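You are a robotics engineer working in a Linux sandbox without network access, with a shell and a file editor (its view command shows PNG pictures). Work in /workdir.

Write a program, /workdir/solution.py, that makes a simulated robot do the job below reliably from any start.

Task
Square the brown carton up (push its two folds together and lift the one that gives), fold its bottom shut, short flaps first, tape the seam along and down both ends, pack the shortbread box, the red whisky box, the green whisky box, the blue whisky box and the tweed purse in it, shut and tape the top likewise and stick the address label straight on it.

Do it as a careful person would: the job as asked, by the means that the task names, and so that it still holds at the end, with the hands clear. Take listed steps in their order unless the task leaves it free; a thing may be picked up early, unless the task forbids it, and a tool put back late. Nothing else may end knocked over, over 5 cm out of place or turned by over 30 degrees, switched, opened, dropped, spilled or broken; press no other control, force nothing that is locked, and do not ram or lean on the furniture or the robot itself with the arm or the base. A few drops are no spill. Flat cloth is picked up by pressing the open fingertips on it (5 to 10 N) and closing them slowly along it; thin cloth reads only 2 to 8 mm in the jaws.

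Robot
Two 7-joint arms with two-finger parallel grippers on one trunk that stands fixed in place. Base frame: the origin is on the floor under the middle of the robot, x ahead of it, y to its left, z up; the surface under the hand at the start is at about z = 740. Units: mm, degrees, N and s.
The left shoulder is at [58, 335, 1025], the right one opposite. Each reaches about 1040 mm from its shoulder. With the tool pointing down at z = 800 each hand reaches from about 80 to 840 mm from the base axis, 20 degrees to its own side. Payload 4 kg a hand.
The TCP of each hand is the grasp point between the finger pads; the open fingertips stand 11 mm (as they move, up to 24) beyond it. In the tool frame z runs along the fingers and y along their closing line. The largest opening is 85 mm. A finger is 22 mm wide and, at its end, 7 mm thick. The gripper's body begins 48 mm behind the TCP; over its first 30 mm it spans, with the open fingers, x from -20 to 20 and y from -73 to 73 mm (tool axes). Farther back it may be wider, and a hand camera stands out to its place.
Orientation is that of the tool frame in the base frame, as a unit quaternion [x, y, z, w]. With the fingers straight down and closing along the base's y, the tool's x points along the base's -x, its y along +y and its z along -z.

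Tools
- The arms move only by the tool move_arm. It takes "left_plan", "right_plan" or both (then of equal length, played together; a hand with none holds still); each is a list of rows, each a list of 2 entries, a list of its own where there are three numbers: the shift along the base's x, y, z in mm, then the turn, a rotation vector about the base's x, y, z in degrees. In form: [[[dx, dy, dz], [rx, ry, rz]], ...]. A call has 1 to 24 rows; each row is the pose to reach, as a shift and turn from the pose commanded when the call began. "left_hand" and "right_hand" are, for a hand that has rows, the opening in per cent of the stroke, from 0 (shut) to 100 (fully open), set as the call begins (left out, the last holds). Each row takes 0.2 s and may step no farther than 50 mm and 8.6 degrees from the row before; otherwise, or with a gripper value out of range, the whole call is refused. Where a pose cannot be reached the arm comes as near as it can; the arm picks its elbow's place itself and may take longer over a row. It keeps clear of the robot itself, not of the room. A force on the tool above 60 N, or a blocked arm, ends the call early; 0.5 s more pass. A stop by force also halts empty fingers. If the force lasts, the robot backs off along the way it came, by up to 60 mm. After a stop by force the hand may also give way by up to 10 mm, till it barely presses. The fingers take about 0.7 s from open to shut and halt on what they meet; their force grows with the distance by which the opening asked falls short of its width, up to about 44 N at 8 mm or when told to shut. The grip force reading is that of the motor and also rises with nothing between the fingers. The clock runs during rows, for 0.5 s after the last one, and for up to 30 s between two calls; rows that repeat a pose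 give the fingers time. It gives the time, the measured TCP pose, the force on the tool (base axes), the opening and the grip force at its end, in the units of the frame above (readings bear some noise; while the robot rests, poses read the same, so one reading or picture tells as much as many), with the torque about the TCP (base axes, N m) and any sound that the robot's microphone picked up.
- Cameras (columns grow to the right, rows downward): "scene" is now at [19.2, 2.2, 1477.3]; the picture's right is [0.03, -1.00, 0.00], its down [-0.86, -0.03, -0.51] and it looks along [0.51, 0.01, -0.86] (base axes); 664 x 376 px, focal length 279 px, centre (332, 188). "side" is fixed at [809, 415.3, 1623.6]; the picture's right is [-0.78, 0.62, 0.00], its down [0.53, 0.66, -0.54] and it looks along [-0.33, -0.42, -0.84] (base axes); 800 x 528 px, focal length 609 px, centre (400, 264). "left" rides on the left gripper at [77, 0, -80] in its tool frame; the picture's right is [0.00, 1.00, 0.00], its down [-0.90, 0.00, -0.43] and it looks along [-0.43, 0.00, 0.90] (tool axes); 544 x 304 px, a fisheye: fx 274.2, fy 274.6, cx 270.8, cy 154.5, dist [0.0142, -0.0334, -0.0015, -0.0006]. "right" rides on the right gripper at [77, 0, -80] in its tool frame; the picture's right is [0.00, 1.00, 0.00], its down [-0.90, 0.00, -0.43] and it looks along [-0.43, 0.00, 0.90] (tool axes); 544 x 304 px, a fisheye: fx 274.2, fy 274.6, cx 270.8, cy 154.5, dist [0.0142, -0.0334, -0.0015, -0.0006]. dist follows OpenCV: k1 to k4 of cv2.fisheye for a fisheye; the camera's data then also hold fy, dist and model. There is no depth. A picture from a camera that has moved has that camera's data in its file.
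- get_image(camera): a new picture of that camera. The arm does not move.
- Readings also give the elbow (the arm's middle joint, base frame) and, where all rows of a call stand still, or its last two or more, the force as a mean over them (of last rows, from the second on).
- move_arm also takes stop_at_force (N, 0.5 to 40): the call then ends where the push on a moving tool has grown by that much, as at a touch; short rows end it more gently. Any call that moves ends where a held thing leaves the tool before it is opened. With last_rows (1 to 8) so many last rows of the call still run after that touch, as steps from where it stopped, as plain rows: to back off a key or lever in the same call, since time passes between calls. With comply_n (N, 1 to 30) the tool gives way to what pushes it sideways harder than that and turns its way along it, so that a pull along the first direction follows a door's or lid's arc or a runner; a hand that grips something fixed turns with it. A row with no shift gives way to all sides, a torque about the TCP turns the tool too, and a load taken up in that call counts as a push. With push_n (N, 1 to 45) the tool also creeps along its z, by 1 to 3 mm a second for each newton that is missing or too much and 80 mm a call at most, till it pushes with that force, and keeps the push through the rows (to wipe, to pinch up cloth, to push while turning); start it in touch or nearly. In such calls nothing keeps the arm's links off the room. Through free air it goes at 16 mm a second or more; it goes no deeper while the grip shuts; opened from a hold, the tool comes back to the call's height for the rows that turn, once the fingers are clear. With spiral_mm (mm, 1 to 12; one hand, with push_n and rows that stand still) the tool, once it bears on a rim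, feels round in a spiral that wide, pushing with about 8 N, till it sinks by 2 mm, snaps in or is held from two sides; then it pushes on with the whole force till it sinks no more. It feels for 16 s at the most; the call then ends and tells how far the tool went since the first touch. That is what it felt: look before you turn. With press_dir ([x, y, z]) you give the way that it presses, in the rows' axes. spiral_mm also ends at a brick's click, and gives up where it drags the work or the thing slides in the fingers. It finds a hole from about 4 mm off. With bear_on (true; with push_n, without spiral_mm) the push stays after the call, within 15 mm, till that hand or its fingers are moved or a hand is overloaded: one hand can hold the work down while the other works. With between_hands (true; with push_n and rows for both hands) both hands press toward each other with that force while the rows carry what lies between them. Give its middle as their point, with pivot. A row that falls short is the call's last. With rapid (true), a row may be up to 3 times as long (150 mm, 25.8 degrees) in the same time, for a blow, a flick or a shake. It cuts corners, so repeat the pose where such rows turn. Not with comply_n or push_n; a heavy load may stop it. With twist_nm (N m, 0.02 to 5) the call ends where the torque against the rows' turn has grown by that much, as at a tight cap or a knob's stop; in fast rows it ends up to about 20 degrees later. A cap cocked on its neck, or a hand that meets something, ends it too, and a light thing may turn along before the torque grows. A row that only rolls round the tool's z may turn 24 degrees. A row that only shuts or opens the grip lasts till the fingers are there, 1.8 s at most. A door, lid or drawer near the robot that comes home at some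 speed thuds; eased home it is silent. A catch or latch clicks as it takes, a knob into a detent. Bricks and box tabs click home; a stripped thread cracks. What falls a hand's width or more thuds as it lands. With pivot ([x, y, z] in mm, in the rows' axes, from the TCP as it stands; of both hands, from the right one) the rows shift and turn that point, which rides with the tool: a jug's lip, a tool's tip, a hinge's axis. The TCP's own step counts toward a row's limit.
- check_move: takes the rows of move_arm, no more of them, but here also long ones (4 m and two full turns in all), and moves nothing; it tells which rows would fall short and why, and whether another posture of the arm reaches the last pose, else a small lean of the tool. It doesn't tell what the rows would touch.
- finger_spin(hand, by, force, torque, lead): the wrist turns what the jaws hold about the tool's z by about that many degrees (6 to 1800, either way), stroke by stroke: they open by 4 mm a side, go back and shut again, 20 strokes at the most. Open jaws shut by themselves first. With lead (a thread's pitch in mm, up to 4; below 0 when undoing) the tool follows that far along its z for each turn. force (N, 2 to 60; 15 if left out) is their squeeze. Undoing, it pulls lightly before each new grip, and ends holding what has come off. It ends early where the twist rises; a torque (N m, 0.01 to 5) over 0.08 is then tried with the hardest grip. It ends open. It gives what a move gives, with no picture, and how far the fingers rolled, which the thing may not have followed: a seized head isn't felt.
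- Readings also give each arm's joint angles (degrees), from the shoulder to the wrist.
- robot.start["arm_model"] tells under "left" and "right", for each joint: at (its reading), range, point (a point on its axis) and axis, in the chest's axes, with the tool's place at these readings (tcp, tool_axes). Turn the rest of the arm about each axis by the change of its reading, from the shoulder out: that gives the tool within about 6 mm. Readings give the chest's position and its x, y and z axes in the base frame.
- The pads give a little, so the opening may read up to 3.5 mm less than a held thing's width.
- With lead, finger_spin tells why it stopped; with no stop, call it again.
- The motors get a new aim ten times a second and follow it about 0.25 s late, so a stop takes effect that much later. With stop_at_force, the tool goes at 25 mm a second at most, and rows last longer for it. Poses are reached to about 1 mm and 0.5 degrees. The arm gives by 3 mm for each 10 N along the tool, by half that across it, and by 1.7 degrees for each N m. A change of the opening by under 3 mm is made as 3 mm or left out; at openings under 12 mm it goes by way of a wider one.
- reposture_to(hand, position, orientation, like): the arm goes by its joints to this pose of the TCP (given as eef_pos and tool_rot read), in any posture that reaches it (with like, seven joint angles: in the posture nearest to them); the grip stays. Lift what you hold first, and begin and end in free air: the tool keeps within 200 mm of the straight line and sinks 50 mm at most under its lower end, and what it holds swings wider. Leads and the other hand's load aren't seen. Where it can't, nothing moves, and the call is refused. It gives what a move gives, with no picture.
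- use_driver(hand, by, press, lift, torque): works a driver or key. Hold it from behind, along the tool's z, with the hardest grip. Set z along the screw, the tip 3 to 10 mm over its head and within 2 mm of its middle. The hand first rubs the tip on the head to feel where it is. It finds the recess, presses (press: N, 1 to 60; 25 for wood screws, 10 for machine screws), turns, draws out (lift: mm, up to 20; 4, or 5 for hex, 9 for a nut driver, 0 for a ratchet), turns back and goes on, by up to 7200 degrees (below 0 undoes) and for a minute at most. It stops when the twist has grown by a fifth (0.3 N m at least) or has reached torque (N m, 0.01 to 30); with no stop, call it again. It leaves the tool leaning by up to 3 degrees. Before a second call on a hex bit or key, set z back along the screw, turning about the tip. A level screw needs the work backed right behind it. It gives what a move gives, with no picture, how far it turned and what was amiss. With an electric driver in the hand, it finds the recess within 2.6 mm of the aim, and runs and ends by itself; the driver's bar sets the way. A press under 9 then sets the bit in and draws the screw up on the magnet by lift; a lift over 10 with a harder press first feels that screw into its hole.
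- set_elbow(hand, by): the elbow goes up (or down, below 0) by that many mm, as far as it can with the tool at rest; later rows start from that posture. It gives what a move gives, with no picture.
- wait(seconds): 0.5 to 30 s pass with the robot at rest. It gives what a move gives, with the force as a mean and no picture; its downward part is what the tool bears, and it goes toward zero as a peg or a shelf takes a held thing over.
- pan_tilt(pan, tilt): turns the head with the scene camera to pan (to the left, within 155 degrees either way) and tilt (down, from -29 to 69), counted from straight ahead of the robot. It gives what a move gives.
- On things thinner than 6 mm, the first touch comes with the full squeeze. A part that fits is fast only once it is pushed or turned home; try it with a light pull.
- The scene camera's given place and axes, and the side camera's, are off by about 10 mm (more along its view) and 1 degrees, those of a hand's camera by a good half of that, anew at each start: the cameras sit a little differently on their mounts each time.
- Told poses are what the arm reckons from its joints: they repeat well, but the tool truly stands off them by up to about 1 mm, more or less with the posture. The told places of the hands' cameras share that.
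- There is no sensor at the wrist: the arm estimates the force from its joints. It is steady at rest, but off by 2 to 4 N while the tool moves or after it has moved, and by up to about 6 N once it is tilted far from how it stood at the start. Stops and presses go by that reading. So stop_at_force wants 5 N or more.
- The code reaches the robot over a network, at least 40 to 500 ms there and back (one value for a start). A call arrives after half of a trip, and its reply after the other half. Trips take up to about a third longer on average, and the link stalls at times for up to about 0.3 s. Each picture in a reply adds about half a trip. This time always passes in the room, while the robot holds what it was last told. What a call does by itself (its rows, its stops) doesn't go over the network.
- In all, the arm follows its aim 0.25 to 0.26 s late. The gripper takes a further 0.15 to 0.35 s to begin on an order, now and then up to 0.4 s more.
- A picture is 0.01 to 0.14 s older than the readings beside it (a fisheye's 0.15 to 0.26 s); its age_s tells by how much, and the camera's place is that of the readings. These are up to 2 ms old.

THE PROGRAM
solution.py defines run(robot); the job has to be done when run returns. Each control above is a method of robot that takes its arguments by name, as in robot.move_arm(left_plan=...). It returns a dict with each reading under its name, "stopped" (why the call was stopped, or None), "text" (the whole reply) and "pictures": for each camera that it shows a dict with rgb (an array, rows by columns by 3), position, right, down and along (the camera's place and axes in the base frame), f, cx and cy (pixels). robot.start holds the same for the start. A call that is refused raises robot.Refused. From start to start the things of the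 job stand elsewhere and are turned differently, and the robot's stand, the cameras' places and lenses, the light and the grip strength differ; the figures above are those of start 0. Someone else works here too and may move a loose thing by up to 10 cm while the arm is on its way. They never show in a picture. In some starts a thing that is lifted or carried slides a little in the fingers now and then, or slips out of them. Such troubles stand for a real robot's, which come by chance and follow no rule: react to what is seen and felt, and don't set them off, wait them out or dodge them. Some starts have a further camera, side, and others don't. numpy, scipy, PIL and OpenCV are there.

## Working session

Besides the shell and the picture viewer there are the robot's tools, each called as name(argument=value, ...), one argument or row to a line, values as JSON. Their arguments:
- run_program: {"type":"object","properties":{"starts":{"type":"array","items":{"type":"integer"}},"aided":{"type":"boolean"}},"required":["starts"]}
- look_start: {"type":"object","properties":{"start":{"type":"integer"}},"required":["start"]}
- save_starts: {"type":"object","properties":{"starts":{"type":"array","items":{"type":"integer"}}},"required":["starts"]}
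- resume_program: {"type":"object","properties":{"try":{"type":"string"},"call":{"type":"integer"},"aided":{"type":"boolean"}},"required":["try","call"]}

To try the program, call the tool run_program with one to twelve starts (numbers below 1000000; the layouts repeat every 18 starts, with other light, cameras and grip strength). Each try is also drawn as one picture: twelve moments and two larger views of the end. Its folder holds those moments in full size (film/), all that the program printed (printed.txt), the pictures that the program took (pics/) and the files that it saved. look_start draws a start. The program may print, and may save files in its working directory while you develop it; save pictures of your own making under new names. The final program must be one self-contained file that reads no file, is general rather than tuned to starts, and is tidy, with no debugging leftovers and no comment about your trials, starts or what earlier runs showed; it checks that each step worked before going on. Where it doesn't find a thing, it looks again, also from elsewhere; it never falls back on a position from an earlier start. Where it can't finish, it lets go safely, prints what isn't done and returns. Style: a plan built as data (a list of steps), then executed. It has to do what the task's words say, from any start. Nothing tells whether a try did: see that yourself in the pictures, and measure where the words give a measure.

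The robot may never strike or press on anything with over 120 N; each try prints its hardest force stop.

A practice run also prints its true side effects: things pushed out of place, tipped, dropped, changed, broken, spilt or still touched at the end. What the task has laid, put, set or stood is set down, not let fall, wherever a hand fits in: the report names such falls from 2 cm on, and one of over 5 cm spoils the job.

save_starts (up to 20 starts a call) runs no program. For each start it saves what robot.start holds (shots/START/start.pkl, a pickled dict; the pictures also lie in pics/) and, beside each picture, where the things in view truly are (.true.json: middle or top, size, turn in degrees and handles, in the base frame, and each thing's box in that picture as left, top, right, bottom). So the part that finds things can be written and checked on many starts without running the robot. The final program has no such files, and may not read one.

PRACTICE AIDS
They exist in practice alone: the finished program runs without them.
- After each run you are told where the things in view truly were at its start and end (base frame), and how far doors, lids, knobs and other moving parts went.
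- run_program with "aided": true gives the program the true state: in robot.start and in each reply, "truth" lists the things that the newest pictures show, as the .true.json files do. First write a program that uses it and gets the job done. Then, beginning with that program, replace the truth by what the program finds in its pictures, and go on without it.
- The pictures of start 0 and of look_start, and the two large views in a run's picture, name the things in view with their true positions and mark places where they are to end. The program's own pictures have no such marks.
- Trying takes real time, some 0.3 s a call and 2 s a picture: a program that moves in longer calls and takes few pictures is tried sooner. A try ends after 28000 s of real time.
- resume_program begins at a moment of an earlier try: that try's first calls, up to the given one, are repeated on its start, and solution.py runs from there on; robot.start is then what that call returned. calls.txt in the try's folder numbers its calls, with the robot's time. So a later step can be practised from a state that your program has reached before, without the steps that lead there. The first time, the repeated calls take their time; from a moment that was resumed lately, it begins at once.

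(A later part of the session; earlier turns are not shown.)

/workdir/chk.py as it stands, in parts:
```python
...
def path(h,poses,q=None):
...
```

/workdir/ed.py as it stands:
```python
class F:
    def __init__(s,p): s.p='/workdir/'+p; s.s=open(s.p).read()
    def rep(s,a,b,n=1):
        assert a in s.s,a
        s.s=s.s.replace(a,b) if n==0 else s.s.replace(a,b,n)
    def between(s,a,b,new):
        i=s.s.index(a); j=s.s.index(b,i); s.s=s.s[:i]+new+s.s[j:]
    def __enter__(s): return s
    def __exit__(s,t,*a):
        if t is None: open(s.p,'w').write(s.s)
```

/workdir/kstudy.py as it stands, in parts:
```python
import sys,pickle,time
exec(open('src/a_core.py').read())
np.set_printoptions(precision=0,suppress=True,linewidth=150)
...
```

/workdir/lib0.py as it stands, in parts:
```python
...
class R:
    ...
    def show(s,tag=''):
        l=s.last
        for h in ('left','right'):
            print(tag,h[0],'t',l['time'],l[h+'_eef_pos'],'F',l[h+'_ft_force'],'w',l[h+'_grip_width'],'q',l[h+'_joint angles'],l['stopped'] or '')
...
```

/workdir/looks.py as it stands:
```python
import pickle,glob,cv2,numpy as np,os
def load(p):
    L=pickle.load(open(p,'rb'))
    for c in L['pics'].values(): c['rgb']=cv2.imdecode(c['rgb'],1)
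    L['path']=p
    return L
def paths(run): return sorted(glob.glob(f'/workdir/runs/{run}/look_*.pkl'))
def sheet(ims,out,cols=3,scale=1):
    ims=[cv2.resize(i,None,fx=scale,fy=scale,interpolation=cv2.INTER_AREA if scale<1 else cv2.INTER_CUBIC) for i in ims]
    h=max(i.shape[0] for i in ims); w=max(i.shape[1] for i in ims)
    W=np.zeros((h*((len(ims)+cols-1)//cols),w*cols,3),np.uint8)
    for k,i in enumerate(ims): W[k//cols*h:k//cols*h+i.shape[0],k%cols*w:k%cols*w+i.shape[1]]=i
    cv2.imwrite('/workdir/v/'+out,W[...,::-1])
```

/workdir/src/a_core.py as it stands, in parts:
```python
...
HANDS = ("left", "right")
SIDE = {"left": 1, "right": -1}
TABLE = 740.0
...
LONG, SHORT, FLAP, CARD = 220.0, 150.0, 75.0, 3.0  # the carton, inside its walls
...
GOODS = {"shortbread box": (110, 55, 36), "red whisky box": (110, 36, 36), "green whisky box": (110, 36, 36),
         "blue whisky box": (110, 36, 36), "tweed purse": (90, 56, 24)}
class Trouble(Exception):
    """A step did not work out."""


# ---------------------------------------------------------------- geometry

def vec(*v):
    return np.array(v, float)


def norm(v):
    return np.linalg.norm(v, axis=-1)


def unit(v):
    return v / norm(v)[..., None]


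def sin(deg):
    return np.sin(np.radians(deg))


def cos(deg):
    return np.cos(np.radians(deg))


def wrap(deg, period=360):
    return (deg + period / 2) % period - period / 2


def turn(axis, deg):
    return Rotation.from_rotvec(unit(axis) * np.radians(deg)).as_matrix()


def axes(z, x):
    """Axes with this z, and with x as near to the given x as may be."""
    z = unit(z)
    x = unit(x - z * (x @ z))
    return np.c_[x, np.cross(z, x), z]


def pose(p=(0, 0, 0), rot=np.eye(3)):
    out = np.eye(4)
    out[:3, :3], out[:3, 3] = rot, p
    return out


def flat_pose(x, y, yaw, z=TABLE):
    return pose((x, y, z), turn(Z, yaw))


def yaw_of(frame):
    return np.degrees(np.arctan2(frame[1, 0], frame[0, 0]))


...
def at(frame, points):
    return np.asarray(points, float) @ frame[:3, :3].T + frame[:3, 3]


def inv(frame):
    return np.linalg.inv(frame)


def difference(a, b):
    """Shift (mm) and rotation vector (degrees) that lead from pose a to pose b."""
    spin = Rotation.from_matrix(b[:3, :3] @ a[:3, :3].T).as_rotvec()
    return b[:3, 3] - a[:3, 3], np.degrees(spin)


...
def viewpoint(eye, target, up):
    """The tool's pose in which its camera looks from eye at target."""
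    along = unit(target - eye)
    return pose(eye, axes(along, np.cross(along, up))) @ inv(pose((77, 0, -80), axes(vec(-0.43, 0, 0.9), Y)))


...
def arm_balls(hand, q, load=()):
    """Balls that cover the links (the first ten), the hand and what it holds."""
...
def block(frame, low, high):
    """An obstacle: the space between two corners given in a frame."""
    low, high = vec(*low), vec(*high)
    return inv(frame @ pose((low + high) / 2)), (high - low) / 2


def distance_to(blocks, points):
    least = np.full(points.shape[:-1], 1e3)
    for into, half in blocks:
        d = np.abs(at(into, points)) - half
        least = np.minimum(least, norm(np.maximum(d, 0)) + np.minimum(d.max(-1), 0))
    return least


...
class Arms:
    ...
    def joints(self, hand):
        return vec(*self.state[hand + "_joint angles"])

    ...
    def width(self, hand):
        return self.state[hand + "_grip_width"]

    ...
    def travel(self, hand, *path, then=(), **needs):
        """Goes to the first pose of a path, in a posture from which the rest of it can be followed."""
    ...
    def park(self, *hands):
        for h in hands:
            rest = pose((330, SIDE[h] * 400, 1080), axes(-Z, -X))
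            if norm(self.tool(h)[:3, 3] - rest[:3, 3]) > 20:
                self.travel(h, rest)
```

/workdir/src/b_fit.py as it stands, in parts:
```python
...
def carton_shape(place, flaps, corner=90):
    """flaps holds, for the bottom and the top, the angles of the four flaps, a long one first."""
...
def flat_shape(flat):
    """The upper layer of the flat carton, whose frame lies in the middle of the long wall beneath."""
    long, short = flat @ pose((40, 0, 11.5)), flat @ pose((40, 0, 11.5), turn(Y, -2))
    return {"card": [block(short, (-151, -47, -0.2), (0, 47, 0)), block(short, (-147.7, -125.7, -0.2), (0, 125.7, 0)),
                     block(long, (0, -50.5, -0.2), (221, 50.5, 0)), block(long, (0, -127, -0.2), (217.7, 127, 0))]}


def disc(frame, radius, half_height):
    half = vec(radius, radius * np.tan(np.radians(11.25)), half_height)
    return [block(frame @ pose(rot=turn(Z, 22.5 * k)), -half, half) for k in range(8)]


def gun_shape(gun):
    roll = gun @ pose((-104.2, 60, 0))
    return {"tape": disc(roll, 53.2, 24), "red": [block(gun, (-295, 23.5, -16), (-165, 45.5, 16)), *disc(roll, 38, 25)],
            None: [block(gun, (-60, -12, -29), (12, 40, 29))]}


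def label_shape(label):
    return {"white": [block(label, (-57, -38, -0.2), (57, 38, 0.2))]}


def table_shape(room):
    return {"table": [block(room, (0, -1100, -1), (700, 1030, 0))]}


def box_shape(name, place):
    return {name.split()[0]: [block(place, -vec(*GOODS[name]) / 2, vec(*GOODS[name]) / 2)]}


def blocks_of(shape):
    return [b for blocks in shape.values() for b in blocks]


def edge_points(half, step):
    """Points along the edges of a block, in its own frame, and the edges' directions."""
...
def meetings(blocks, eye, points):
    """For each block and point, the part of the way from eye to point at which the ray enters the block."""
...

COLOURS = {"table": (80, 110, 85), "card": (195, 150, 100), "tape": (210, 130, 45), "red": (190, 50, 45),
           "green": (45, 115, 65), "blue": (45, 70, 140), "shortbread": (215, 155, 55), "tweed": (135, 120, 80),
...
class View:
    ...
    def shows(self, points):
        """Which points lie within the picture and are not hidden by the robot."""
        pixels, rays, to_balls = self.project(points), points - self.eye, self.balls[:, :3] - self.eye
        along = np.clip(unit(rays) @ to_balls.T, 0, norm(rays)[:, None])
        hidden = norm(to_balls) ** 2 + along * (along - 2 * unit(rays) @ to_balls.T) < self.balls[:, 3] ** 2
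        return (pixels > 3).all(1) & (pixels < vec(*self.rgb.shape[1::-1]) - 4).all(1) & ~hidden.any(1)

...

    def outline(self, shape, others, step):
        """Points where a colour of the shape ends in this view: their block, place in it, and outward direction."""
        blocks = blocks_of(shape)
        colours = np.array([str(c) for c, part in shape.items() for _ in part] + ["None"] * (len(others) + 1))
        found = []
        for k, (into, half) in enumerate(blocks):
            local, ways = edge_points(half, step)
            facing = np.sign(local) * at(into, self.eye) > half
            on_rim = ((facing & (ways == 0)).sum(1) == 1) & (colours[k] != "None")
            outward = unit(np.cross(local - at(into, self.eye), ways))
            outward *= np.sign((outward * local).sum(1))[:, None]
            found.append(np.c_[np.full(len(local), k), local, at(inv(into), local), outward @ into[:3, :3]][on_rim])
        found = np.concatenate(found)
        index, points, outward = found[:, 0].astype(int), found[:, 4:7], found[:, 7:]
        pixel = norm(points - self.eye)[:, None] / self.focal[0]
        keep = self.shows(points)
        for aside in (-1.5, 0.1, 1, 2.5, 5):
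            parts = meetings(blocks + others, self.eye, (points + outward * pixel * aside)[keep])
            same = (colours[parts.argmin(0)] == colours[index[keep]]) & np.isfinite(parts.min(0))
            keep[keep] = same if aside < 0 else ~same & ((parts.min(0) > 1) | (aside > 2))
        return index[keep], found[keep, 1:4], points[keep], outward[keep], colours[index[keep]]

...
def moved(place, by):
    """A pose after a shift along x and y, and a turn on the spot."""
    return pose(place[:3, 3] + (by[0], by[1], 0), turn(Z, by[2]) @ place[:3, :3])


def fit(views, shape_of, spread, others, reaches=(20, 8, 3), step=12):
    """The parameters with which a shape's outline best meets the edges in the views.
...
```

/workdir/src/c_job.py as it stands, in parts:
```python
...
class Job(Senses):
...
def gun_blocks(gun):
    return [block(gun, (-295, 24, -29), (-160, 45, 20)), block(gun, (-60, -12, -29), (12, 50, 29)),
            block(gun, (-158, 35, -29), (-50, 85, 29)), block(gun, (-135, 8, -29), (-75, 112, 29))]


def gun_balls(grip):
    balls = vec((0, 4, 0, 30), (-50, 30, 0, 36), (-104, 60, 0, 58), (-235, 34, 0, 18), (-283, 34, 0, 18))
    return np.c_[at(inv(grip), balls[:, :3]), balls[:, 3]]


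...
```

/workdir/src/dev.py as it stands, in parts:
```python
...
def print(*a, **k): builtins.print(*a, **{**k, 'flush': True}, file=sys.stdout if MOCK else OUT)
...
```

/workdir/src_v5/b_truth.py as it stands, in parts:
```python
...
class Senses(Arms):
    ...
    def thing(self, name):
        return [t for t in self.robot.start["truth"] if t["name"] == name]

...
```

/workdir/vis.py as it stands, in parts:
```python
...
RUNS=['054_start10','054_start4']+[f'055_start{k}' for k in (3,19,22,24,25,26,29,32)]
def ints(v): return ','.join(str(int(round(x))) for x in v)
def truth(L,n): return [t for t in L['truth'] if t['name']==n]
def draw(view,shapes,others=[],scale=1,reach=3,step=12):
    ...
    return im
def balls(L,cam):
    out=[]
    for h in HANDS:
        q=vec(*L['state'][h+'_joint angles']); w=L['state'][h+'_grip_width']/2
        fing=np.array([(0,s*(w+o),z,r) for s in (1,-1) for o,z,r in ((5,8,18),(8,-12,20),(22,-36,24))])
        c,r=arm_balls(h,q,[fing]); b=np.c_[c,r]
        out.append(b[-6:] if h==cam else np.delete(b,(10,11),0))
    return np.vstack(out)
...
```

View /workdir/v/a.png

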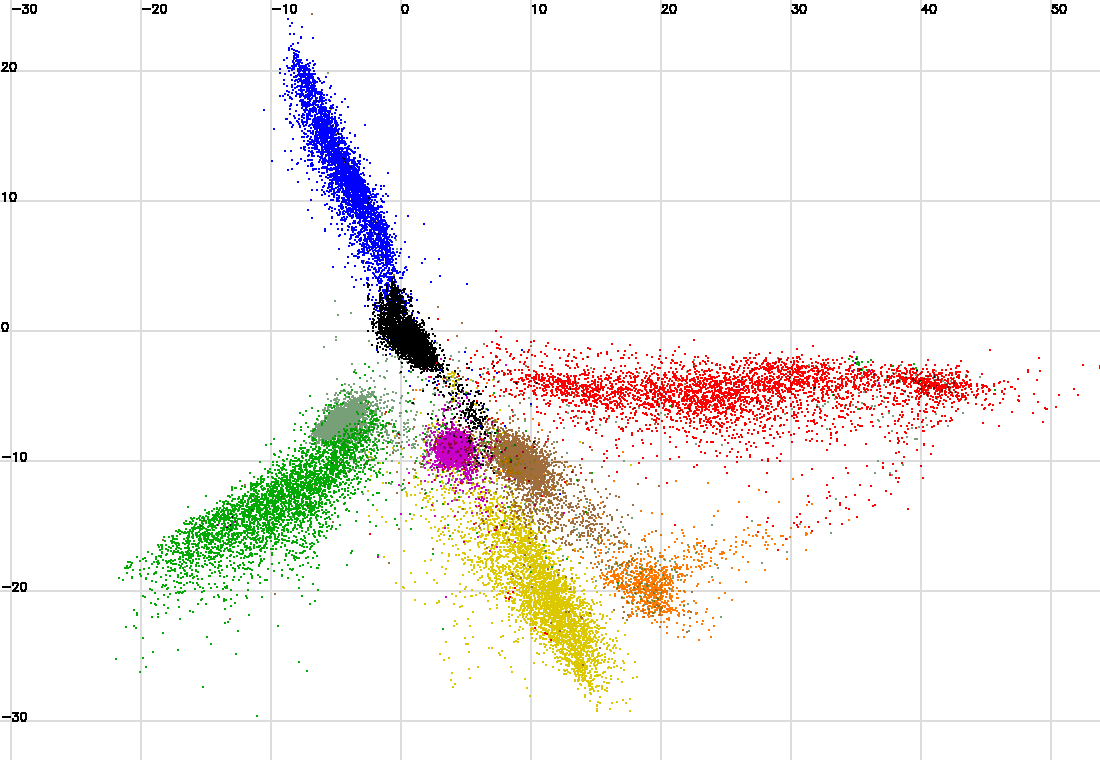

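```bash
cd /workdir
cat > /tmp/e.py <<'EOF'
import sys; sys.path.insert(0,'/workdir')
from ed import F
s=open('/workdir/src/b_fit.py').read()
a=s.index('COLOURS = {'); b=s.index('    def outline(')
s=s[:a]+'''TABLE_COLOUR = vec(93, 110, 87)  # each camera's pictures are balanced to show the table like this
COLOURS = {  # excess of red and of blue over green, in per cent: a pale and a deep shade, and a tolerance
    "table": ((-1.5, -6.5), (-6, -8), 3), "card": ((9, -10), (17, -17.5), 3.3), "tape": ((18, -19), (21, -21), 4),
    "red": ((17, -4.5), (46, -5), 4.5), "green": ((-9, -13), (-21, -19), 4), "blue": ((-2.5, 7), (-9, 22), 5),
    "shortbread": ((9, -17.5), (15, -28), 4), "tweed": ((3.8, -9), (4.5, -11), 2.5), "white": ((-0.5, 1.5), (2, -2.5), 4)}
AROUND = unit(vec(*[d for d in product((-1, 0, 1), repeat=3) if any(d)]))


class View:
    """A picture and its camera. The balls cover the robot, whose pixels are left out."""

    def __init__(self, name, picture, balls, mount, gain):
        self.name, self.mount, self.maps = name, mount, {}
        self.told = pose(picture["position"], axes(vec(*picture["along"]), vec(*picture["right"])))
        self.focal, self.centre = vec(picture["f"], picture.get("fy", picture["f"])), vec(picture["cx"], picture["cy"])
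        self.fisheye = picture.get("dist")
        self.rgb = cv2.GaussianBlur(np.float32(picture["rgb"] * gain), (0, 0), 0.6)
        self.free = np.zeros(self.rgb.shape[:2], np.float32)
        self.free[3:-3, 3:-3] = 1
        for ball in balls[at(inv(self.told), balls[:, :3])[:, 2] > 0]:
            cv2.fillConvexPoly(self.free, cv2.convexHull(np.int32(self.project(ball[:3] + AROUND * ball[3]))), 0)

    @property
    def eye(self):
        return (self.told @ self.mount)[:3, 3]

    def project(self, points):
        p = at(inv(self.told @ self.mount), points)
        aside = np.hypot(p[..., 0], p[..., 1]) + 1e-9
        if self.fisheye is None:
            scale = 1 / np.maximum(p[..., 2], aside / 20)
        else:
            angle = np.arctan2(aside, p[..., 2])
            scale = angle / aside * np.where(angle < 1.08, np.polyval([*self.fisheye[::-1], 1], angle ** 2), 1.2)
        return p[..., :2] * scale[..., None] * self.focal + self.centre - 0.5

    def read(self, image, pixels):
        return cv2.remap(image, np.float32(pixels), None, cv2.INTER_LINEAR)

    def sample(self, image, points):
        """What an image of this view holds at those of the points that the robot does not hide."""
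        pixels = self.project(points)[None]
        return self.read(image, pixels)[self.read(self.free, pixels) > 0.5]

    def likeness(self, colour):
        """For each pixel, from 0 to 1, whether it has this colour, in light or in shade."""
        if colour not in self.maps:
            pale, deep, tolerance = (np.float32(v) for v in COLOURS[colour])
            light = self.rgb @ np.ones(3, np.float32)
            hue = 100 * (self.rgb[..., ::2] - self.rgb[..., 1:2]) / (light[..., None] + 40) - pale
            hue -= np.clip(hue @ (deep - pale) / norm(deep - pale) ** 2, 0, 1)[..., None] * (deep - pale)
            bright = np.clip((light - 380) / 100 if colour == "white" else light / 40, 0, 1)
            self.maps[colour] = bright / (1 + ((hue[..., 0] ** 2 + hue[..., 1] ** 2) / tolerance ** 2) ** 2)
        return self.maps[colour]

'''+s[b:]
s=s.replace("keep = self.shows(points)","keep = self.read(self.free, self.project(points)[None])[0] > 0.5")
s=s.replace('''"red": [block(gun, (-295, 23.5, -16), (-165, 45.5, 16)), *disc(roll, 38, 25)],
            None: [block(gun, (-60, -12, -29), (12, 40, 29))]}''','''None: [block(gun, (-60, -12, -29), (12, 40, 29))],
            "red": [block(gun, (-295, 23.5, -16), (-165, 45.5, 16)), *disc(roll @ pose(24 * Z), 38, 0.5)]}''')
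s+='''

def search(views, shape_at, centre, span, turns, step=10, count=3):
    """The places round a centre at which the views best show a shape's colours, and not around it."""
    shape, marks = shape_at(pose(rot=centre[:3, :3])), {}
    for colour in filter(None, shape):
        inner = np.concatenate([at(inv(into), edge_points(half, 20)[0] * np.maximum(0, 1 - 6 / half))
                                for into, half in shape[colour]])
        covers = [b for other in shape if other != colour for b in shape[other]]
        inner = inner[meetings(covers, 1e4 * Z, inner).min(0) > meetings(shape[colour], 1e4 * Z, inner).min(0)]
        ring = np.concatenate([inner + 24 * way for way in (X, -X, Y, -Y)])
        ring = ring[distance_to(blocks_of(shape), ring) > 12]
        marks[colour] = np.concatenate([p[np.linspace(0, len(p) - 1, n).astype(int)] for p, n in ((inner, 40), (ring, 20))])
    spots = centre[:3, 3] + vec(*product(*[np.arange(-s, s + 1, step) for s in span], [0]))
    scores = np.zeros((len(turns), len(spots)))
    for view, colour in product(views, marks):
        votes = (view.likeness(colour) - 0.3) * view.free
        for row, angle in zip(scores, turns):
            pixels = view.project(spots[:, None] + marks[colour] @ turn(Z, angle).T)
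            row += view.read(votes, pixels) @ np.repeat((1, -1), (40, 20))
    places = []
    for _ in range(count):
        i, j = np.unravel_index(scores.argmax(), scores.shape)
        places.append(pose(spots[j], turn(Z, turns[i]) @ centre[:3, :3]))
        scores[np.ix_(np.abs(vec(*turns) - turns[i]) < 25, norm(spots - spots[j]) < 35)] = -np.inf
    return places
'''
open('/workdir/src/b_fit.py','w').write(s)
EOF
python /tmp/e.py
cat > src/b_vision.py <<'EOF'


# ---------------------------------------------------------------- finding the things

class Senses(Arms):
    """Knows where the things are, from the pictures."""

    def __init__(self, robot):
        super().__init__(robot)
        self.mounts = {c: np.eye(4) for c in CAMERAS}  # how each camera sits off its told place
        self.gains = {c: np.ones(3) for c in CAMERAS}
        self.room = flat_pose(200, 0, 0)  # the middle of the table's front edge; till it is seen, as near as may be
        self.flat = self.carton = self.gun = self.label = self.in_hand = None
        self.things = {}
        self.flaps = np.zeros((2, 2))  # of the bottom and the top, the angles of the short and the long flaps
        self.corner = 90

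    def view(self, camera, loaded=True):
        balls = []
        for h in HANDS:
            extra = [vec(*[(0, side * (self.width(h) / 2 + out), z, radius) for side in (1, -1)
                           for out, z, radius in ((5, 10, 19), (8, -12, 21), (22, -36, 25))])] + self.load[h] * loaded
            arm = np.c_[arm_balls(h, self.joints(h), extra)]
            balls += [arm[22:]] if h == camera else [arm[:10], arm[12:]]
        picture = self.robot.get_image(camera=camera)["pictures"][camera]
        return View(camera, picture, np.vstack(balls), self.mounts[camera], self.gains[camera])

    def look(self, loaded=True):
        return [self.view(camera, loaded) for camera in CAMERAS]

    def look_round(self, *pans):
        views = []
        for pan in (*pans, 0):
            self.robot.pan_tilt(pan=pan, tilt=58)
            views.append(self.view("scene"))
        return views

    def look_from(self, hand, target, yaw, height):
        ahead = turn(Z, yaw * SIDE[hand]) @ X
        self.travel(hand, viewpoint(target + (Z - 0.4 * ahead) * height, target, -ahead))
        return self.view(hand)

    def carton_at(self, place, skew=0, *bends):
        flaps = self.flaps[:, [1, 0, 1, 0]]
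        flaps[int(place[2, 2] > 0), :len(bends)] += bends
        return carton_shape(place, flaps, self.corner + skew)

    def others(self, name):
        """The blocks of everything that may hide this thing."""
        shapes = {n: box_shape(n, place) for n, place in self.things.items()}
        if self.carton is not None:
            shapes["carton"] = self.carton_at(self.carton)
        if self.gun is not None and self.in_hand is None:
            shapes["tape gun"] = {None: gun_blocks(self.gun)}
        if self.label is not None:
            shapes["label"] = label_shape(self.label)
        return [b for n, shape in shapes.items() if n != name for b in blocks_of(shape)]

    def locate(self, name, views, shape_at, guesses, spread=(), step=12):
        """The best fit of a shape from any of the guesses: its place and further parameters, or None."""
        best, least = None, 0.4
        for guess in guesses:
            if best and norm((guess - best[0])[:3, 3]) + norm(difference(guess, best[0])[1]) < 15:
                break
            values, share, doubt = fit(views, lambda v: shape_at(moved(guess, v), *v[3:]), (20, 20, 10, *spread),
                                       self.others(name), step=step)
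            self.note(name, moved(guess, values), values, share, doubt)
            if share > least and doubt[:3].max() < 5:
                best, least = (moved(guess, values), values[3:]), share + 0.05
        return best

    def note(self, *args):
        pass

    def anywhere(self, views, shape_at, height, period):
        """Likely places of a thing on the free part of the table."""
        return search(views, shape_at, self.room @ pose((280, 0, height)), (288, 480), range(0, period, 12), 12, 4)

    def find(self, name, shape_at, old, within, spread=()):
        """Looks for a thing near its old place, and then from elsewhere and everywhere.

        With within, the hands are poised for it and stay so; the thing may then have moved by that much."""
        views = self.look()
        for attempt in range(4):
            guesses = [old] + search(views, shape_at, old, (120, 120), range(-48, 49, 12), count=2)
            if attempt > 1:
                guesses += search(views, shape_at, pose(at(self.room, (280, 0, old[2, 3] - TABLE)), old[:3, :3]),
                                  (288, 480), range(0, 360, 15), 12)
            found = self.locate(name, views, shape_at, guesses, spread)
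            if found or within:
                new, values = found or (old, np.zeros(len(spread)))
                if within and sum(norm(d) for d in difference(old, new)) > within:
                    raise Moved(f"the {name} has moved")
                return new, values
            free = [h for h in HANDS if not self.load[h]]
            self.park(*free)
            views = self.look_round(20 * (-1) ** attempt) + [self.view(h) for h in HANDS]
            if attempt:
                views.append(self.look_from(max(free, key=lambda h: SIDE[h] * old[1, 3]), old[:3, 3], 0, 260 + 40 * attempt))
        raise Trouble(f"the {name} is not to be seen")

    def find_flat(self, within=None):
        self.flat = self.find("flat carton", flat_shape, self.flat, within)[0]

    def find_gun(self, within=None):
        self.gun = self.find("tape gun", gun_shape, self.gun, within)[0]

    def find_label(self, within=None):
        self.label = self.find("label", label_shape, self.label, within)[0]

    def find_thing(self, name, within=None):
        self.things[name] = self.find(name, lambda place: box_shape(name, place), self.things[name], within)[0]

    def find_carton(self, within=None):
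        """Also gives how far each upper flap stands off its expected angle."""
        self.carton, values = self.find("carton", self.carton_at, self.carton, within, (2, 10, 10, 10, 10))
        self.corner += values[0]
        return values[1:]

    def find_held_gun(self):
        def grip(v):
            return pose((v[1], 0, v[2])) @ self.in_hand @ pose(rot=turn(Y, v[0]))

        tool = self.tool("right")
        values, share, doubt = fit(self.look(loaded=False), lambda v: gun_shape(tool @ inv(grip(v))), (8, 5, 2),
                               self.others("tape gun"), step=6)
        self.note("held gun", tool @ inv(grip(values)), values, share, doubt)
        self.in_hand = grip(values)
        self.load["right"] = [gun_balls(self.in_hand)]

    def balance(self, views):
        """Evens out the cameras' colours, by the green of the table."""
        points = vec(*product(range(390, 700, 12), range(-700, 700, 12), [TABLE]))
        for camera in CAMERAS:
            rgb = np.concatenate([v.sample(v.rgb, points) for v in views if v.name == camera])
            green = (rgb[:, 1] - rgb[:, 0]) / (rgb.sum(1) + 30)
            gain = TABLE_COLOUR / np.median(rgb[green > np.percentile(green, 70)], 0)
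            self.gains[camera] *= gain
            for view in views:
                view.rgb *= np.float32(gain if view.name == camera else 1)

    def first_sight(self, name, views, shape_at, height, period):
        for pan in (0, 20, -20):
            views = self.look_round(pan) + views if pan else views
            found = self.locate(name, views, shape_at, self.anywhere(views[:1], shape_at, height, period))
            if found:
                return found[0]
        raise Trouble(f"the {name} is not to be seen")

    def calibrate(self, views):
        """Finds how the cameras sit on their mounts, from views of the flat carton."""
        def shape_of(v):
            for camera, change in zip(CAMERAS, v[3:].reshape(3, 6)):
                self.mounts[camera][:] = pose(change[:3], Rotation.from_rotvec(np.radians(change[3:])).as_matrix())
            return flat_shape(moved(self.flat, v))

        spread = [30, 30, 5] + [8, 8, 14, 0.8, 0.8, 0.8] + [4, 4, 8, 0.4, 0.4, 0.4] * 2
        values, share, doubt = fit(views, shape_of, spread, [], (40, 20, 8, 3, 3))
        shape_of(values)
        self.flat = moved(self.flat, values)
        self.note("flat carton", self.flat, values, share, doubt)
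        if share < 0.7:
            raise Moved("the cameras disagree about the flat carton")

    def survey(self):
        self.park(*HANDS)
        views = self.look_round(25, -25)[::-1] + [self.view(h) for h in HANDS]
        self.balance(views)
        room, = search(views, table_shape, flat_pose(300, 0, 0), (200, 300), range(-21, 22, 3), 20, 1)
        self.room = moved(room, fit(views, lambda v: table_shape(moved(room, v)), (50, 200, 5), [], (150, 60, 25), 30)[0])
        flat = self.first_sight("flat carton", views[:1], flat_shape, 0, 360)

        def slots(frame):
            lines = [at(frame, [(s, t, 11) for t in (-115, -100, -85, -70, 70, 85, 100, 115)]) for s in range(28, 53, 3)]
            light = [views[0].read(views[0].rgb, views[0].project(line)[None]).mean() for line in lines]
            return min(light[2:-2]) / (light[0] + light[-1])

        self.flat = min(flat, flat @ pose(SHORT * X, turn(Z, 180)), key=slots)
        middle = at(self.flat, X * SHORT / 2)
        views += [self.look_from(h, middle, *way) if way else self.park(h)
                  for h in HANDS for way in ((0, 320), (90, 200), (180, 280), None)]
        views = list(filter(None, views))
        self.calibrate(views)
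        self.room = moved(self.room, fit(views, lambda v: table_shape(moved(self.room, v)), (50, 50, 5), [], step=30)[0])
        self.gun = self.gun_home = self.gun_moved = self.first_sight("tape gun", views, gun_shape, 29, 360)
        label = self.first_sight("label", views, label_shape, 75, 180)
        self.label = moved(label, (0, 0, 180 * (label[:3, 0] @ self.room[:3, 0] < 0)))
        for name, size in GOODS.items():
            self.things[name] = self.first_sight(name, views, lambda place: box_shape(name, place), size[2] / 2, 180)

    def check_tape(self):
        self.look()

    def check_label(self):
        self.look()
        self.park(*HANDS)
        self.look()
EOF
cat > /tmp/e.py <<'EOF'
import sys; sys.path.insert(0,'/workdir')
from ed import F
with F('src/a_core.py') as f:
    f.rep('''    """A step did not work out."""
''','''    """A step did not work out."""


class Moved(Trouble):
    """A thing is no longer where the hands were about to take it."""
''')
    f.rep('''SIDE = {"left": 1''','''CAMERAS = ("scene", *HANDS)
SIDE = {"left": 1''')
EOF
python /tmp/e.py
python - <<'EOF'
s=open('/workdir/vis.py').read(); s=s[:s.index('def balls(')]
s+='''
class Replay:
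    """Feeds recorded looks to Senses."""
    class Refused(Exception): pass
    def __init__(s,L): s.L=L; s.start=L['state']
    def get_image(s,camera): return {'pictures':s.L['pics']}
    def pan_tilt(s,**k): pass
LAY=json.load(open('/workdir/layouts.json'))
def off(a,b,period=360): return np.r_[(a-b)[:2,3],wrap(difference(b,a)[1][2],period)]
def surveyed(run):
    Ls=[load(p) for p in paths(run)[:12]]; R=Replay(Ls[4]); j=Job(R)
    def use(k): R.L=Ls[k]; j.state=Ls[k]['state']
    def look_round(*p):
        out=[]
        for k in (1,2,3): use(k); out.append(j.view('scene'))
        use(4); return out
    n=iter(range(6,12))
    def look_from(h,*a): use(next(n)); return j.view(h)
    j.park=lambda *a:None; j.look_round=look_round; j.look_from=look_from; j.notes=[]; j.note=lambda *a:j.notes.append(a)
    j.survey(); return j,Ls
'''
open('/workdir/vis.py','w').write(s)
EOF
cat > /tmp/s1.py <<'EOF'
exec(open('/workdir/vis.py').read())
cal={}
for run in RUNS:
    t0=time.time()
    try: j,Ls=surveyed(run)
    except Trouble as e: print(run,e); continue
    J=Ls[6]['job']; cal[run]=j.mounts,j.gains
    print(run[9:],'room',ints(off(j.room,J['room'])),'flat',ints(off(j.flat,J['flat'])),'gun',ints(off(j.gun@pose((-180,35,0)),J['gun']@pose((-180,35,0)))),'lab',ints(off(j.label,J['label'])),*[n[0]+ints(off(p,J['things'][n],180)) for n,p in j.things.items()],round(time.time()-t0))
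    d={}
    for n in j.notes: d.setdefault(n[0][:2],[]).append(round(100*n[3]))
    print('     ',' '.join(k+ints(v) for k,v in d.items()))
pickle.dump(cal,open('/workdir/v/cal.pkl','wb'))
EOF
python /tmp/s1.py
```

```text
10 room 7,-12,0 flat -1,1,0 gun -1,0,0 lab -1,0,0 s0,0,0 r0,1,0 g0,0,0 b0,1,0 t4,0,-2 7
      fl95,96,43,41,97 ta91,66,70,64 la92,92,32,53 sh96,41,54,30 re95,16,5,10 gr93,51,32,40 bl90,53,45,52 tw58,54,45,40
054_start4 the shortbread box is not to be seen
3 room 7,-14,0 flat -1,1,0 gun -1,0,0 lab -1,1,0 s-1,1,0 r0,0,1 g0,0,0 b0,0,0 t4,6,-10 7
      fl43,89,82,41,97 ta91,65,64,63 la97,97,34,31 sh95,80,32,27 re98,4,9,98 gr86,61,41,32 bl94,94,57,40 tw48,53,28,37
19 room 5,-5,0 flat -1,-1,0 gun -1,-1,1 lab 0,-1,-1 s0,-1,-1 r0,0,0 g1,0,0 b1,-1,0 t8,2,3 7
      fl75,75,45,37,98 ta90,65,66,58 la96,96,51,44 sh95,84,57,70 re95,0,9,14 gr96,53,38,32 bl95,58,57,46 tw51,46,29,38
22 room 8,-12,0 flat 0,0,0 gun 6,34,1 lab 0,1,-1 s-1,1,0 r-1,0,0 g-1,0,0 b-1,0,0 t-6,-4,0 7
      fl95,65,67,44,98 ta90,65,67,67 la96,39,34,39 sh96,47,57,50 re87,14,21,27 gr92,49,36,36 bl94,45,44,52 tw54,48,38,51
24 room 8,10,0 flat 0,0,0 gun 117,3,130 lab 0,0,0 s2,2,-1 r1,1,0 g1,0,0 b1,0,-1 t0,-6,-2 7
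      fl75,70,53,49,98 ta62,62,63,53 la97,97,56,36 sh97,63,52,48 re94,40,35,52 gr93,41,36,40 bl97,97,62,29 tw60,45,43,37
25 room 7,8,0 flat 0,0,0 gun 0,-2,1 lab -1,-1,0 s2,0,0 r2,0,0 g1,0,0 b0,0,-1 t4,2,-6 7
      fl95,87,46,34,97 ta89,67,64,64 la97,36,97,38 sh98,55,42,45 re95,8,2,2 gr90,38,40,53 bl90,59,48,39 tw66,34,53,40
26 room 77,244,-3 flat 0,1,0 gun 189,54,-174 lab -7,337,1 s0,-1,-1 r2,-1,4 g0,0,0 b0,0,0 t5,-2,0 7
      fl95,87,32,38,98 ta55,64,66,51 la50,35,35,32 sh91,72,47,66 re52,54,0,47 gr89,48,52,47 bl97,63,62,50 tw79,56,41,45
29 room 6,-19,-1 flat 0,0,0 gun -35,18,-13 lab -2,-1,0 s1,0,0 r1,0,-1 g1,0,0 b1,0,0 t-3,4,-2 7
      fl68,60,62,39,95 ta85,63,59,64 la87,46,28,42 sh85,53,37,33 re93,9,9,18 gr96,23,37,42 bl95,47,54,49 tw47,46,32,36
32 room 12,-10,0 flat -2,0,1 gun 31,14,3 lab -3,1,0 s0,-1,0 r0,1,-1 g-1,0,0 b0,0,0 t2,3,-5 7
      fl94,96,94,40,93 ta63,61,64,82 la95,34,27,24 sh95,47,73,27 re98,6,0,3 gr95,45,51,32 bl98,98,38,41 tw67,43,47,41
```

```bash
cd /workdir && cat > /tmp/s2.py <<'EOF'
exec(open('/workdir/vis.py').read())
cal=pickle.load(open('/workdir/v/cal.pkl','rb'))
def at_look(run,L):
    j=Job(Replay(L)); j.__dict__.update({k:v for k,v in L['job'].items()}); j.flaps=np.array(j.flaps,float); j.mounts,j.gains=cal[run]; return j
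ims=[]
run='055_start26'; P=paths(run)
for k,c in ((1,'scene'),(2,'scene'),(4,'right')):
    L=load(P[k]); j=at_look(run,L); v=j.view(c); ims.append(draw(v,[table_shape(j.room)],[],0.9,25,30))
for run in ('055_start26','055_start25','055_start3'):
    L=[l for l in map(load,paths(run)[52:64]) if l['tag']=='tweed purse'][1]; j=at_look(run,L)
    pl=j.things['tweed purse']; h=min(HANDS,key=lambda h:norm(j.tool(h)[:3,3]-pl[:3,3])); v=j.view(h)
    im=draw(v,[box_shape('tweed purse',pl)],[],2.5,8,6); x,y=(v.project(pl[:3,3])*2.5).astype(int); ims.append(im[max(0,y-170):y+170,x-290:x+290]); print(truth(L,'tweed purse')[0])
sheet(ims,'a.png',3)
EOF
python /tmp/s2.py; sed -n '3,4p' /tmp/s2.py >> vis.py; echo "cal=pickle.load(open('/workdir/v/cal.pkl','rb'))" >> vis.py
```

```text
Traceback (most recent call last):
  File "/tmp/s2.py", line 10, in <module>
    L=[l for l in map(load,paths(run)[52:64]) if l['tag']=='tweed purse'][1]; j=at_look(run,L)
      ~~~~~~~~~~~~~~~~~~~~~~~~~~~~~~~~~~~~~~~~~~~~~~~~~~~~~~~~~~~~~~~~~~~^^^
IndexError: list index out of range
```

View /workdir/v/a.png

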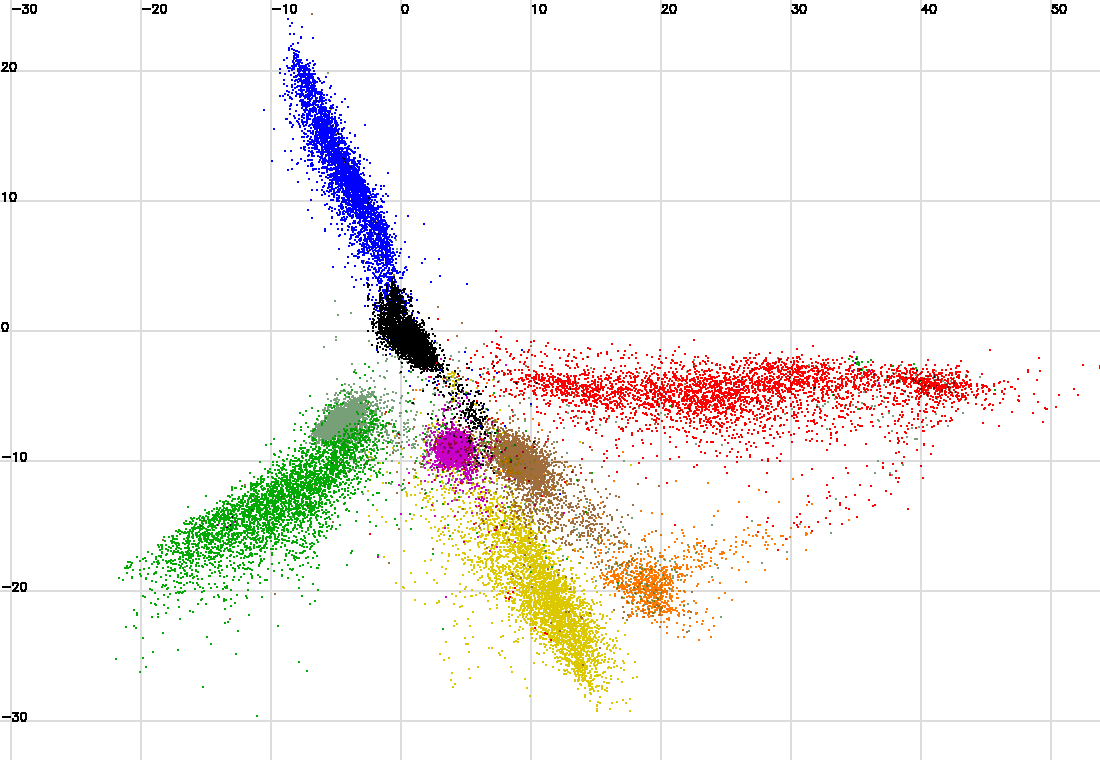

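```bash
cd /workdir && sed -i 's/paths(run)\[52:64\]/paths(run)[40:70]/' /tmp/s2.py && python /tmp/s2.py
```

```text
{'name': 'tweed purse', 'centre': [772.0, 371.0, 752.0], 'size': [90.0, 56.0, 24.0], 'yaw': 23.0, 'tilt': 0, 'foot_top_z': [740.0, 764.0]}
{'name': 'tweed purse', 'centre': [738.0, -56.0, 752.0], 'size': [90.0, 56.0, 24.0], 'yaw': -144.0, 'tilt': 0, 'foot_top_z': [740.0, 764.0]}
{'name': 'tweed purse', 'centre': [798.0, 201.0, 752.0], 'size': [90.0, 56.0, 24.0], 'yaw': -124.0, 'tilt': 0, 'foot_top_z': [740.0, 764.0]}
```

View /workdir/v/a.png

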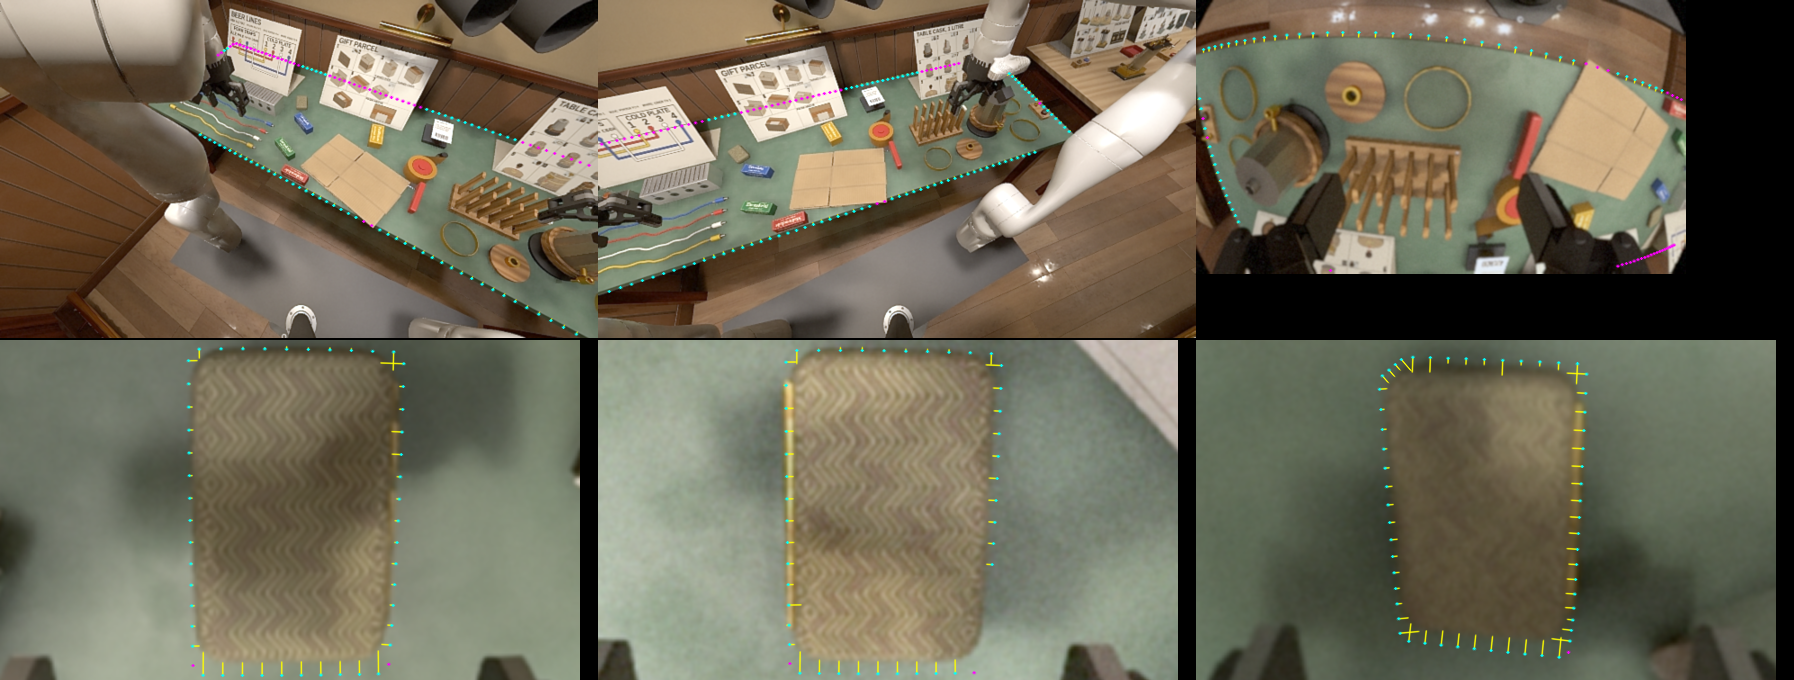

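```bash
cd /workdir && cat > /tmp/e.py <<'EOF'
import sys; sys.path.insert(0,'/workdir')
from ed import F
with F('src/b_fit.py') as f:
    f.rep("(0, -1100, -1), (700, 1030, 0)","(7, -1105, -1), (705, 1025, 0)")
    f.rep('''    return {name.split()[0]: [block(place, -vec(*GOODS[name]) / 2, vec(*GOODS[name]) / 2)]}''',
'''    half = vec(*GOODS[name]) / 2 - vec(4, 2.5, 5) * ("purse" in name)  # the purse's edges are round
    return {name.split()[0]: [block(place, -half, half)]}''')
with F('src/b_vision.py') as f:
    f.between('''        room, = search(views, table_shape''','''        flat = self.first_sight''','''        room, = search(views, table_shape, flat_pose(300, 0, 0), (200, 0), range(-21, 22, 3), 20, 1)
        self.room = max((self.fit_room(views, room @ pose(Y * aside)) for aside in (-200, 0, 200)), key=lambda r: r[1])[0]
''')
    f.between('''        self.room = moved(self.room, fit(''','''        self.gun = self.gun_home''','''        self.room = self.fit_room(views, self.room)[0]
        views = self.look_round(15, -15)[::-1] + [self.view(h) for h in HANDS]
''')
    f.rep('''    def survey(self):
''','''    def fit_room(self, views, room):
        values, share, _ = fit(views, lambda v: table_shape(moved(room, v)), (50, 200, 5), [], (150, 60, 25, 10), 30)
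        return moved(room, values), share

    def survey(self):
''')
EOF
python /tmp/e.py; cat ed.py | head -20; python /tmp/s1.py | grep -v '^   '
```

```text
class F:
    def __init__(s,p): s.p='/workdir/'+p; s.s=open(s.p).read()
    def rep(s,a,b,n=1):
        assert a in s.s,a
        s.s=s.s.replace(a,b) if n==0 else s.s.replace(a,b,n)
    def between(s,a,b,new):
        i=s.s.index(a); j=s.s.index(b,i); s.s=s.s[:i]+new+s.s[j:]
    def __enter__(s): return s
    def __exit__(s,t,*a):
        if t is None: open(s.p,'w').write(s.s)
10 room 1,49,0 flat -1,1,0 gun -1,1,0 lab -1,0,0 s0,0,0 r0,1,-1 g0,0,0 b0,1,0 t1,1,-1 6
4 room 1,-11,0 flat 0,0,0 gun 6,36,-1 lab 2,0,0 s0,2,0 r-1,1,0 g-1,1,0 b0,1,1 t1,3,1 6
3 room 3,7,0 flat -1,1,0 gun -2,0,0 lab -2,1,1 s-1,1,0 r1,0,1 g0,0,0 b1,0,1 t2,4,1 6
19 room -1,3,0 flat -1,-1,0 gun -1,0,0 lab -1,-1,0 s0,-2,-1 r1,0,-1 g1,0,0 b1,-1,0 t1,-1,0 5
22 room 0,-6,0 flat 0,0,0 gun 6,36,0 lab 0,0,-1 s0,1,1 r0,0,0 g-1,-1,1 b0,0,1 t1,4,0 5
24 room 1,12,0 flat 0,0,0 gun 129,49,164 lab 0,0,0 s2,2,-1 r1,1,-1 g1,0,0 b1,0,0 t5,3,-4 8
25 room 1,13,0 flat 0,0,0 gun 0,-1,1 lab -1,-1,0 s2,0,0 r1,0,0 g1,0,0 b0,0,-2 t0,-1,1 6
26 room 1,-3,0 flat 0,1,0 gun 34,15,-2 lab -1,0,0 s1,-1,-1 r0,-1,-1 g0,-1,0 b1,0,0 t5,2,1 6
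29 room -4,102,-1 flat 0,0,0 gun -35,18,-13 lab -3,-1,0 s1,-1,-1 r2,0,-1 g1,0,1 b2,-1,-1 t2,1,0 6
32 room 5,-5,0 flat -2,0,1 gun 32,14,2 lab -3,1,0 s0,-1,0 r0,1,-1 g-1,0,0 b0,0,1 t1,-1,-3 5
```

```bash
cd /workdir && cat > replay.py <<'EOF'
# replay.py run [shift] : find_* on recorded looks, from a disturbed prior, against the truth
exec(open('/workdir/vis.py').read())
rng=np.random.default_rng(1)
def true_pose(L,j):
    tag=L['tag']
    if tag=='flat':
        for c in truth(L,'brown carton')[:1]: return flat_pose(*c['centre'][:2],c['yaw'])
    if tag=='gun':
        for c in truth(L,'red tape gun')[:1]: return flat_pose(*c['centre'][:2],c['yaw'])@pose((142,-51,29))
    if tag=='label':
        for c in truth(L,'address label')[:1]: return flat_pose(*c['centre'][:2],c['yaw']+90,815)
    if tag=='carton':
        for c in truth(L,'brown carton')[:1]:
            old=j.carton; new=pose(old[:3,3],turn(Z,wrap(c['yaw']-yaw_of(old),180))@old[:3,:3])
            n=new[:3,1]*np.sign(new[:3,1]@(old[:3,3]-c['centre'])); w=[t['now'] for t in truth(L,'brown carton left wall')+truth(L,'brown carton right wall')]+[180-t['now'] for t in truth(L,'brown carton back wall')]
            j.corner=w[0] if w else 88
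            new[:2,3]=(c['centre']+n*76.5+new[:3,0]*75*cos(j.corner))[:2]; return new
    if tag in GOODS:
        old=j.things[tag]; c=[t for t in L['truth'] if t['name'] in tag and norm(old[:3,3]-t['centre'])<40]
        for t in c[:1]: return flat_pose(*t['centre'][:2],t['yaw'],old[2,3])
def one(run,L,S):
    j=at_look(run,L); tag=L['tag']; T=true_pose(L,j)
    if T is None: return
    a=rng.uniform(0,360); prior=moved(T,(S*cos(a),S*sin(a),rng.uniform(-1,1)*S/3)); j.notes=[]; j.note=lambda *a:j.notes.append(a)
    if tag in GOODS: j.things[tag]=prior; j.find_thing(tag,1e9); got=j.things[tag]
    else: setattr(j,tag,prior); getattr(j,'find_'+tag)(1e9); got=getattr(j,tag)
    return j,T,got,max(n[3] for n in j.notes)
if __name__=='__main__':
  for run in [r for r in RUNS if r[9:] in sys.argv[1].split(',')]:
    out=[]; E={}; t0=time.time(); n=0
    for k,p in enumerate(paths(run)):
        L=load(p); r=one(run,L,float(sys.argv[2])) if k>3 else None
        if not r: continue
        e=off(r[2],r[1]); E.setdefault(L['tag'][:2] if L['tag'] not in GOODS else 'go',[]).append([*np.abs(e),r[3]]); n+=1
        if norm(e[:2])>3.5 or abs(e[2])>1.5 or r[3]<0.6: out.append(f"{k}{L['tag'][:2]}:{ints(e)}/{100*r[3]:.0f}")
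    print(run[9:],f'{(time.time()-t0)/n:.1f}s',' '.join(f"{k}{np.median(v,0)}" for k,v in E.items() if k in('ca','go')),*out,flush=True)
EOF
(python replay.py 10,4,3,19,22 10 > /tmp/r1.txt 2>&1 & python replay.py 24,25,26,29,32 10 > /tmp/r2.txt 2>&1; wait); cat /tmp/r1.txt /tmp/r2.txt
```

```text
10 0.3s ca[0.7 0.6 0.2 0.9] go[0.4 0.4 0.3 0.8] 35ca:-6,-8,2/37 36ca:-8,-6,-2/20 74la:0,10,-3/44
4 0.2s 
3 0.3s ca[0.8 0.4 0.3 0.9] go[1.1 1.1 0.4 0.8] 38ca:25,3,-18/92 39ca:22,3,-18/92 47re:1,1,3/86 59tw:1,5,-2/82 60tw:2,1,2/82
19 0.3s ca[0.5 1.2 0.2 1. ] go[1.  0.9 0.2 0.9] 27gu:-9,-12,-6/42 34ca:3,-2,-1/91 36ca:-9,-4,0/38 37ca:69,-44,63/82 57tw:2,10,0/81 58tw:2,3,0/69
22 0.3s ca[0.6 0.6 0.3 0.9] go[0.5 0.8 0.5 0.8] 42ca:-14,-30,53/44 43ca:-2,-34,57/42 63tw:0,5,1/78 64tw:2,3,1/81
24 0.3s ca[1.3 0.6 0.3 0.9]
25 0.3s ca[0.7 0.5 0.3 0.9] go[0.7 0.7 0.5 0.9] 38ca:-50,-92,7/54 39ca:-31,-108,0/45 55bl:1,0,-2/88 59tw:5,1,1/81 68gu:-8,-9,-5/43 77la:7,7,2/21
26 0.3s ca[0.5 0.7 0.3 0.9] go[1.3 0.4 0.2 0.9] 43ca:-41,-12,-34/78 44ca:-43,-13,-34/92 68tw:10,4,0/80 69tw:4,3,0/84
29 0.3s ca[0.8 0.5 0.3 0.9] 31gu:-3,-2,-1/72
32 0.3s ca[0.5 1.4 0.2 0.9]
```

```bash
cd /workdir && sed -i "s/new=pose(old\[:3,3\],turn(Z,wrap(c\['yaw'\]-yaw_of(old),180))@old\[:3,:3\])/new=pose(old[:3,3],turn(Z,wrap(c['yaw']-yaw_of(old),180)*(abs(old[2,0])<.5))@old[:3,:3])/" replay.py && cat > show.py <<'EOF'
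# show.py start:index[:cams] ... : true outline on recorded looks
__name__='x'; exec(open('/workdir/replay.py').read())
ims=[]
for a in sys.argv[1:]:
    s,k,*c=a.split(':'); run=[r for r in RUNS if r[9:]==s][0]; L=load(paths(run)[int(k)]); j=at_look(run,L); T=true_pose(L,j); tag=L['tag']
    sh={'flat':flat_shape,'gun':gun_shape,'label':label_shape,'carton':j.carton_at}.get(tag,lambda p:box_shape(tag,p))(T)
    for v in j.look():
        if not c or v.name[0] in c[0]: ims.append(draw(v,[sh],j.others({'gun':'tape gun'}.get(tag,tag)),600/v.rgb.shape[1],8)*(0.6+0.4*cv2.resize(v.free,None,fx=600/v.rgb.shape[1],fy=600/v.rgb.shape[1])[...,None]))
sheet([np.uint8(i) for i in ims],'a.png',3)
EOF
python show.py 19:27:sr 25:68:r 10:74:sr 25:77:r 24:4
```

```text
Traceback (most recent call last):
  File "/workdir/show.py", line 6, in <module>
    sh={'flat':flat_shape,'gun':gun_shape,'label':label_shape,'carton':j.carton_at}.get(tag,lambda p:box_shape(tag,p))(T)
  File "/workdir/src/b_fit.py", line 33, in gun_shape
    roll = gun @ pose((-104.2, 60, 0))
           ~~~~^~~~~~~~~~~~~~~~~~~~~~~
ValueError: matmul: Input operand 0 does not have enough dimensions (has 0, gufunc core with signature (n?,k),(k,m?)->(n?,m?) requires 1)
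```

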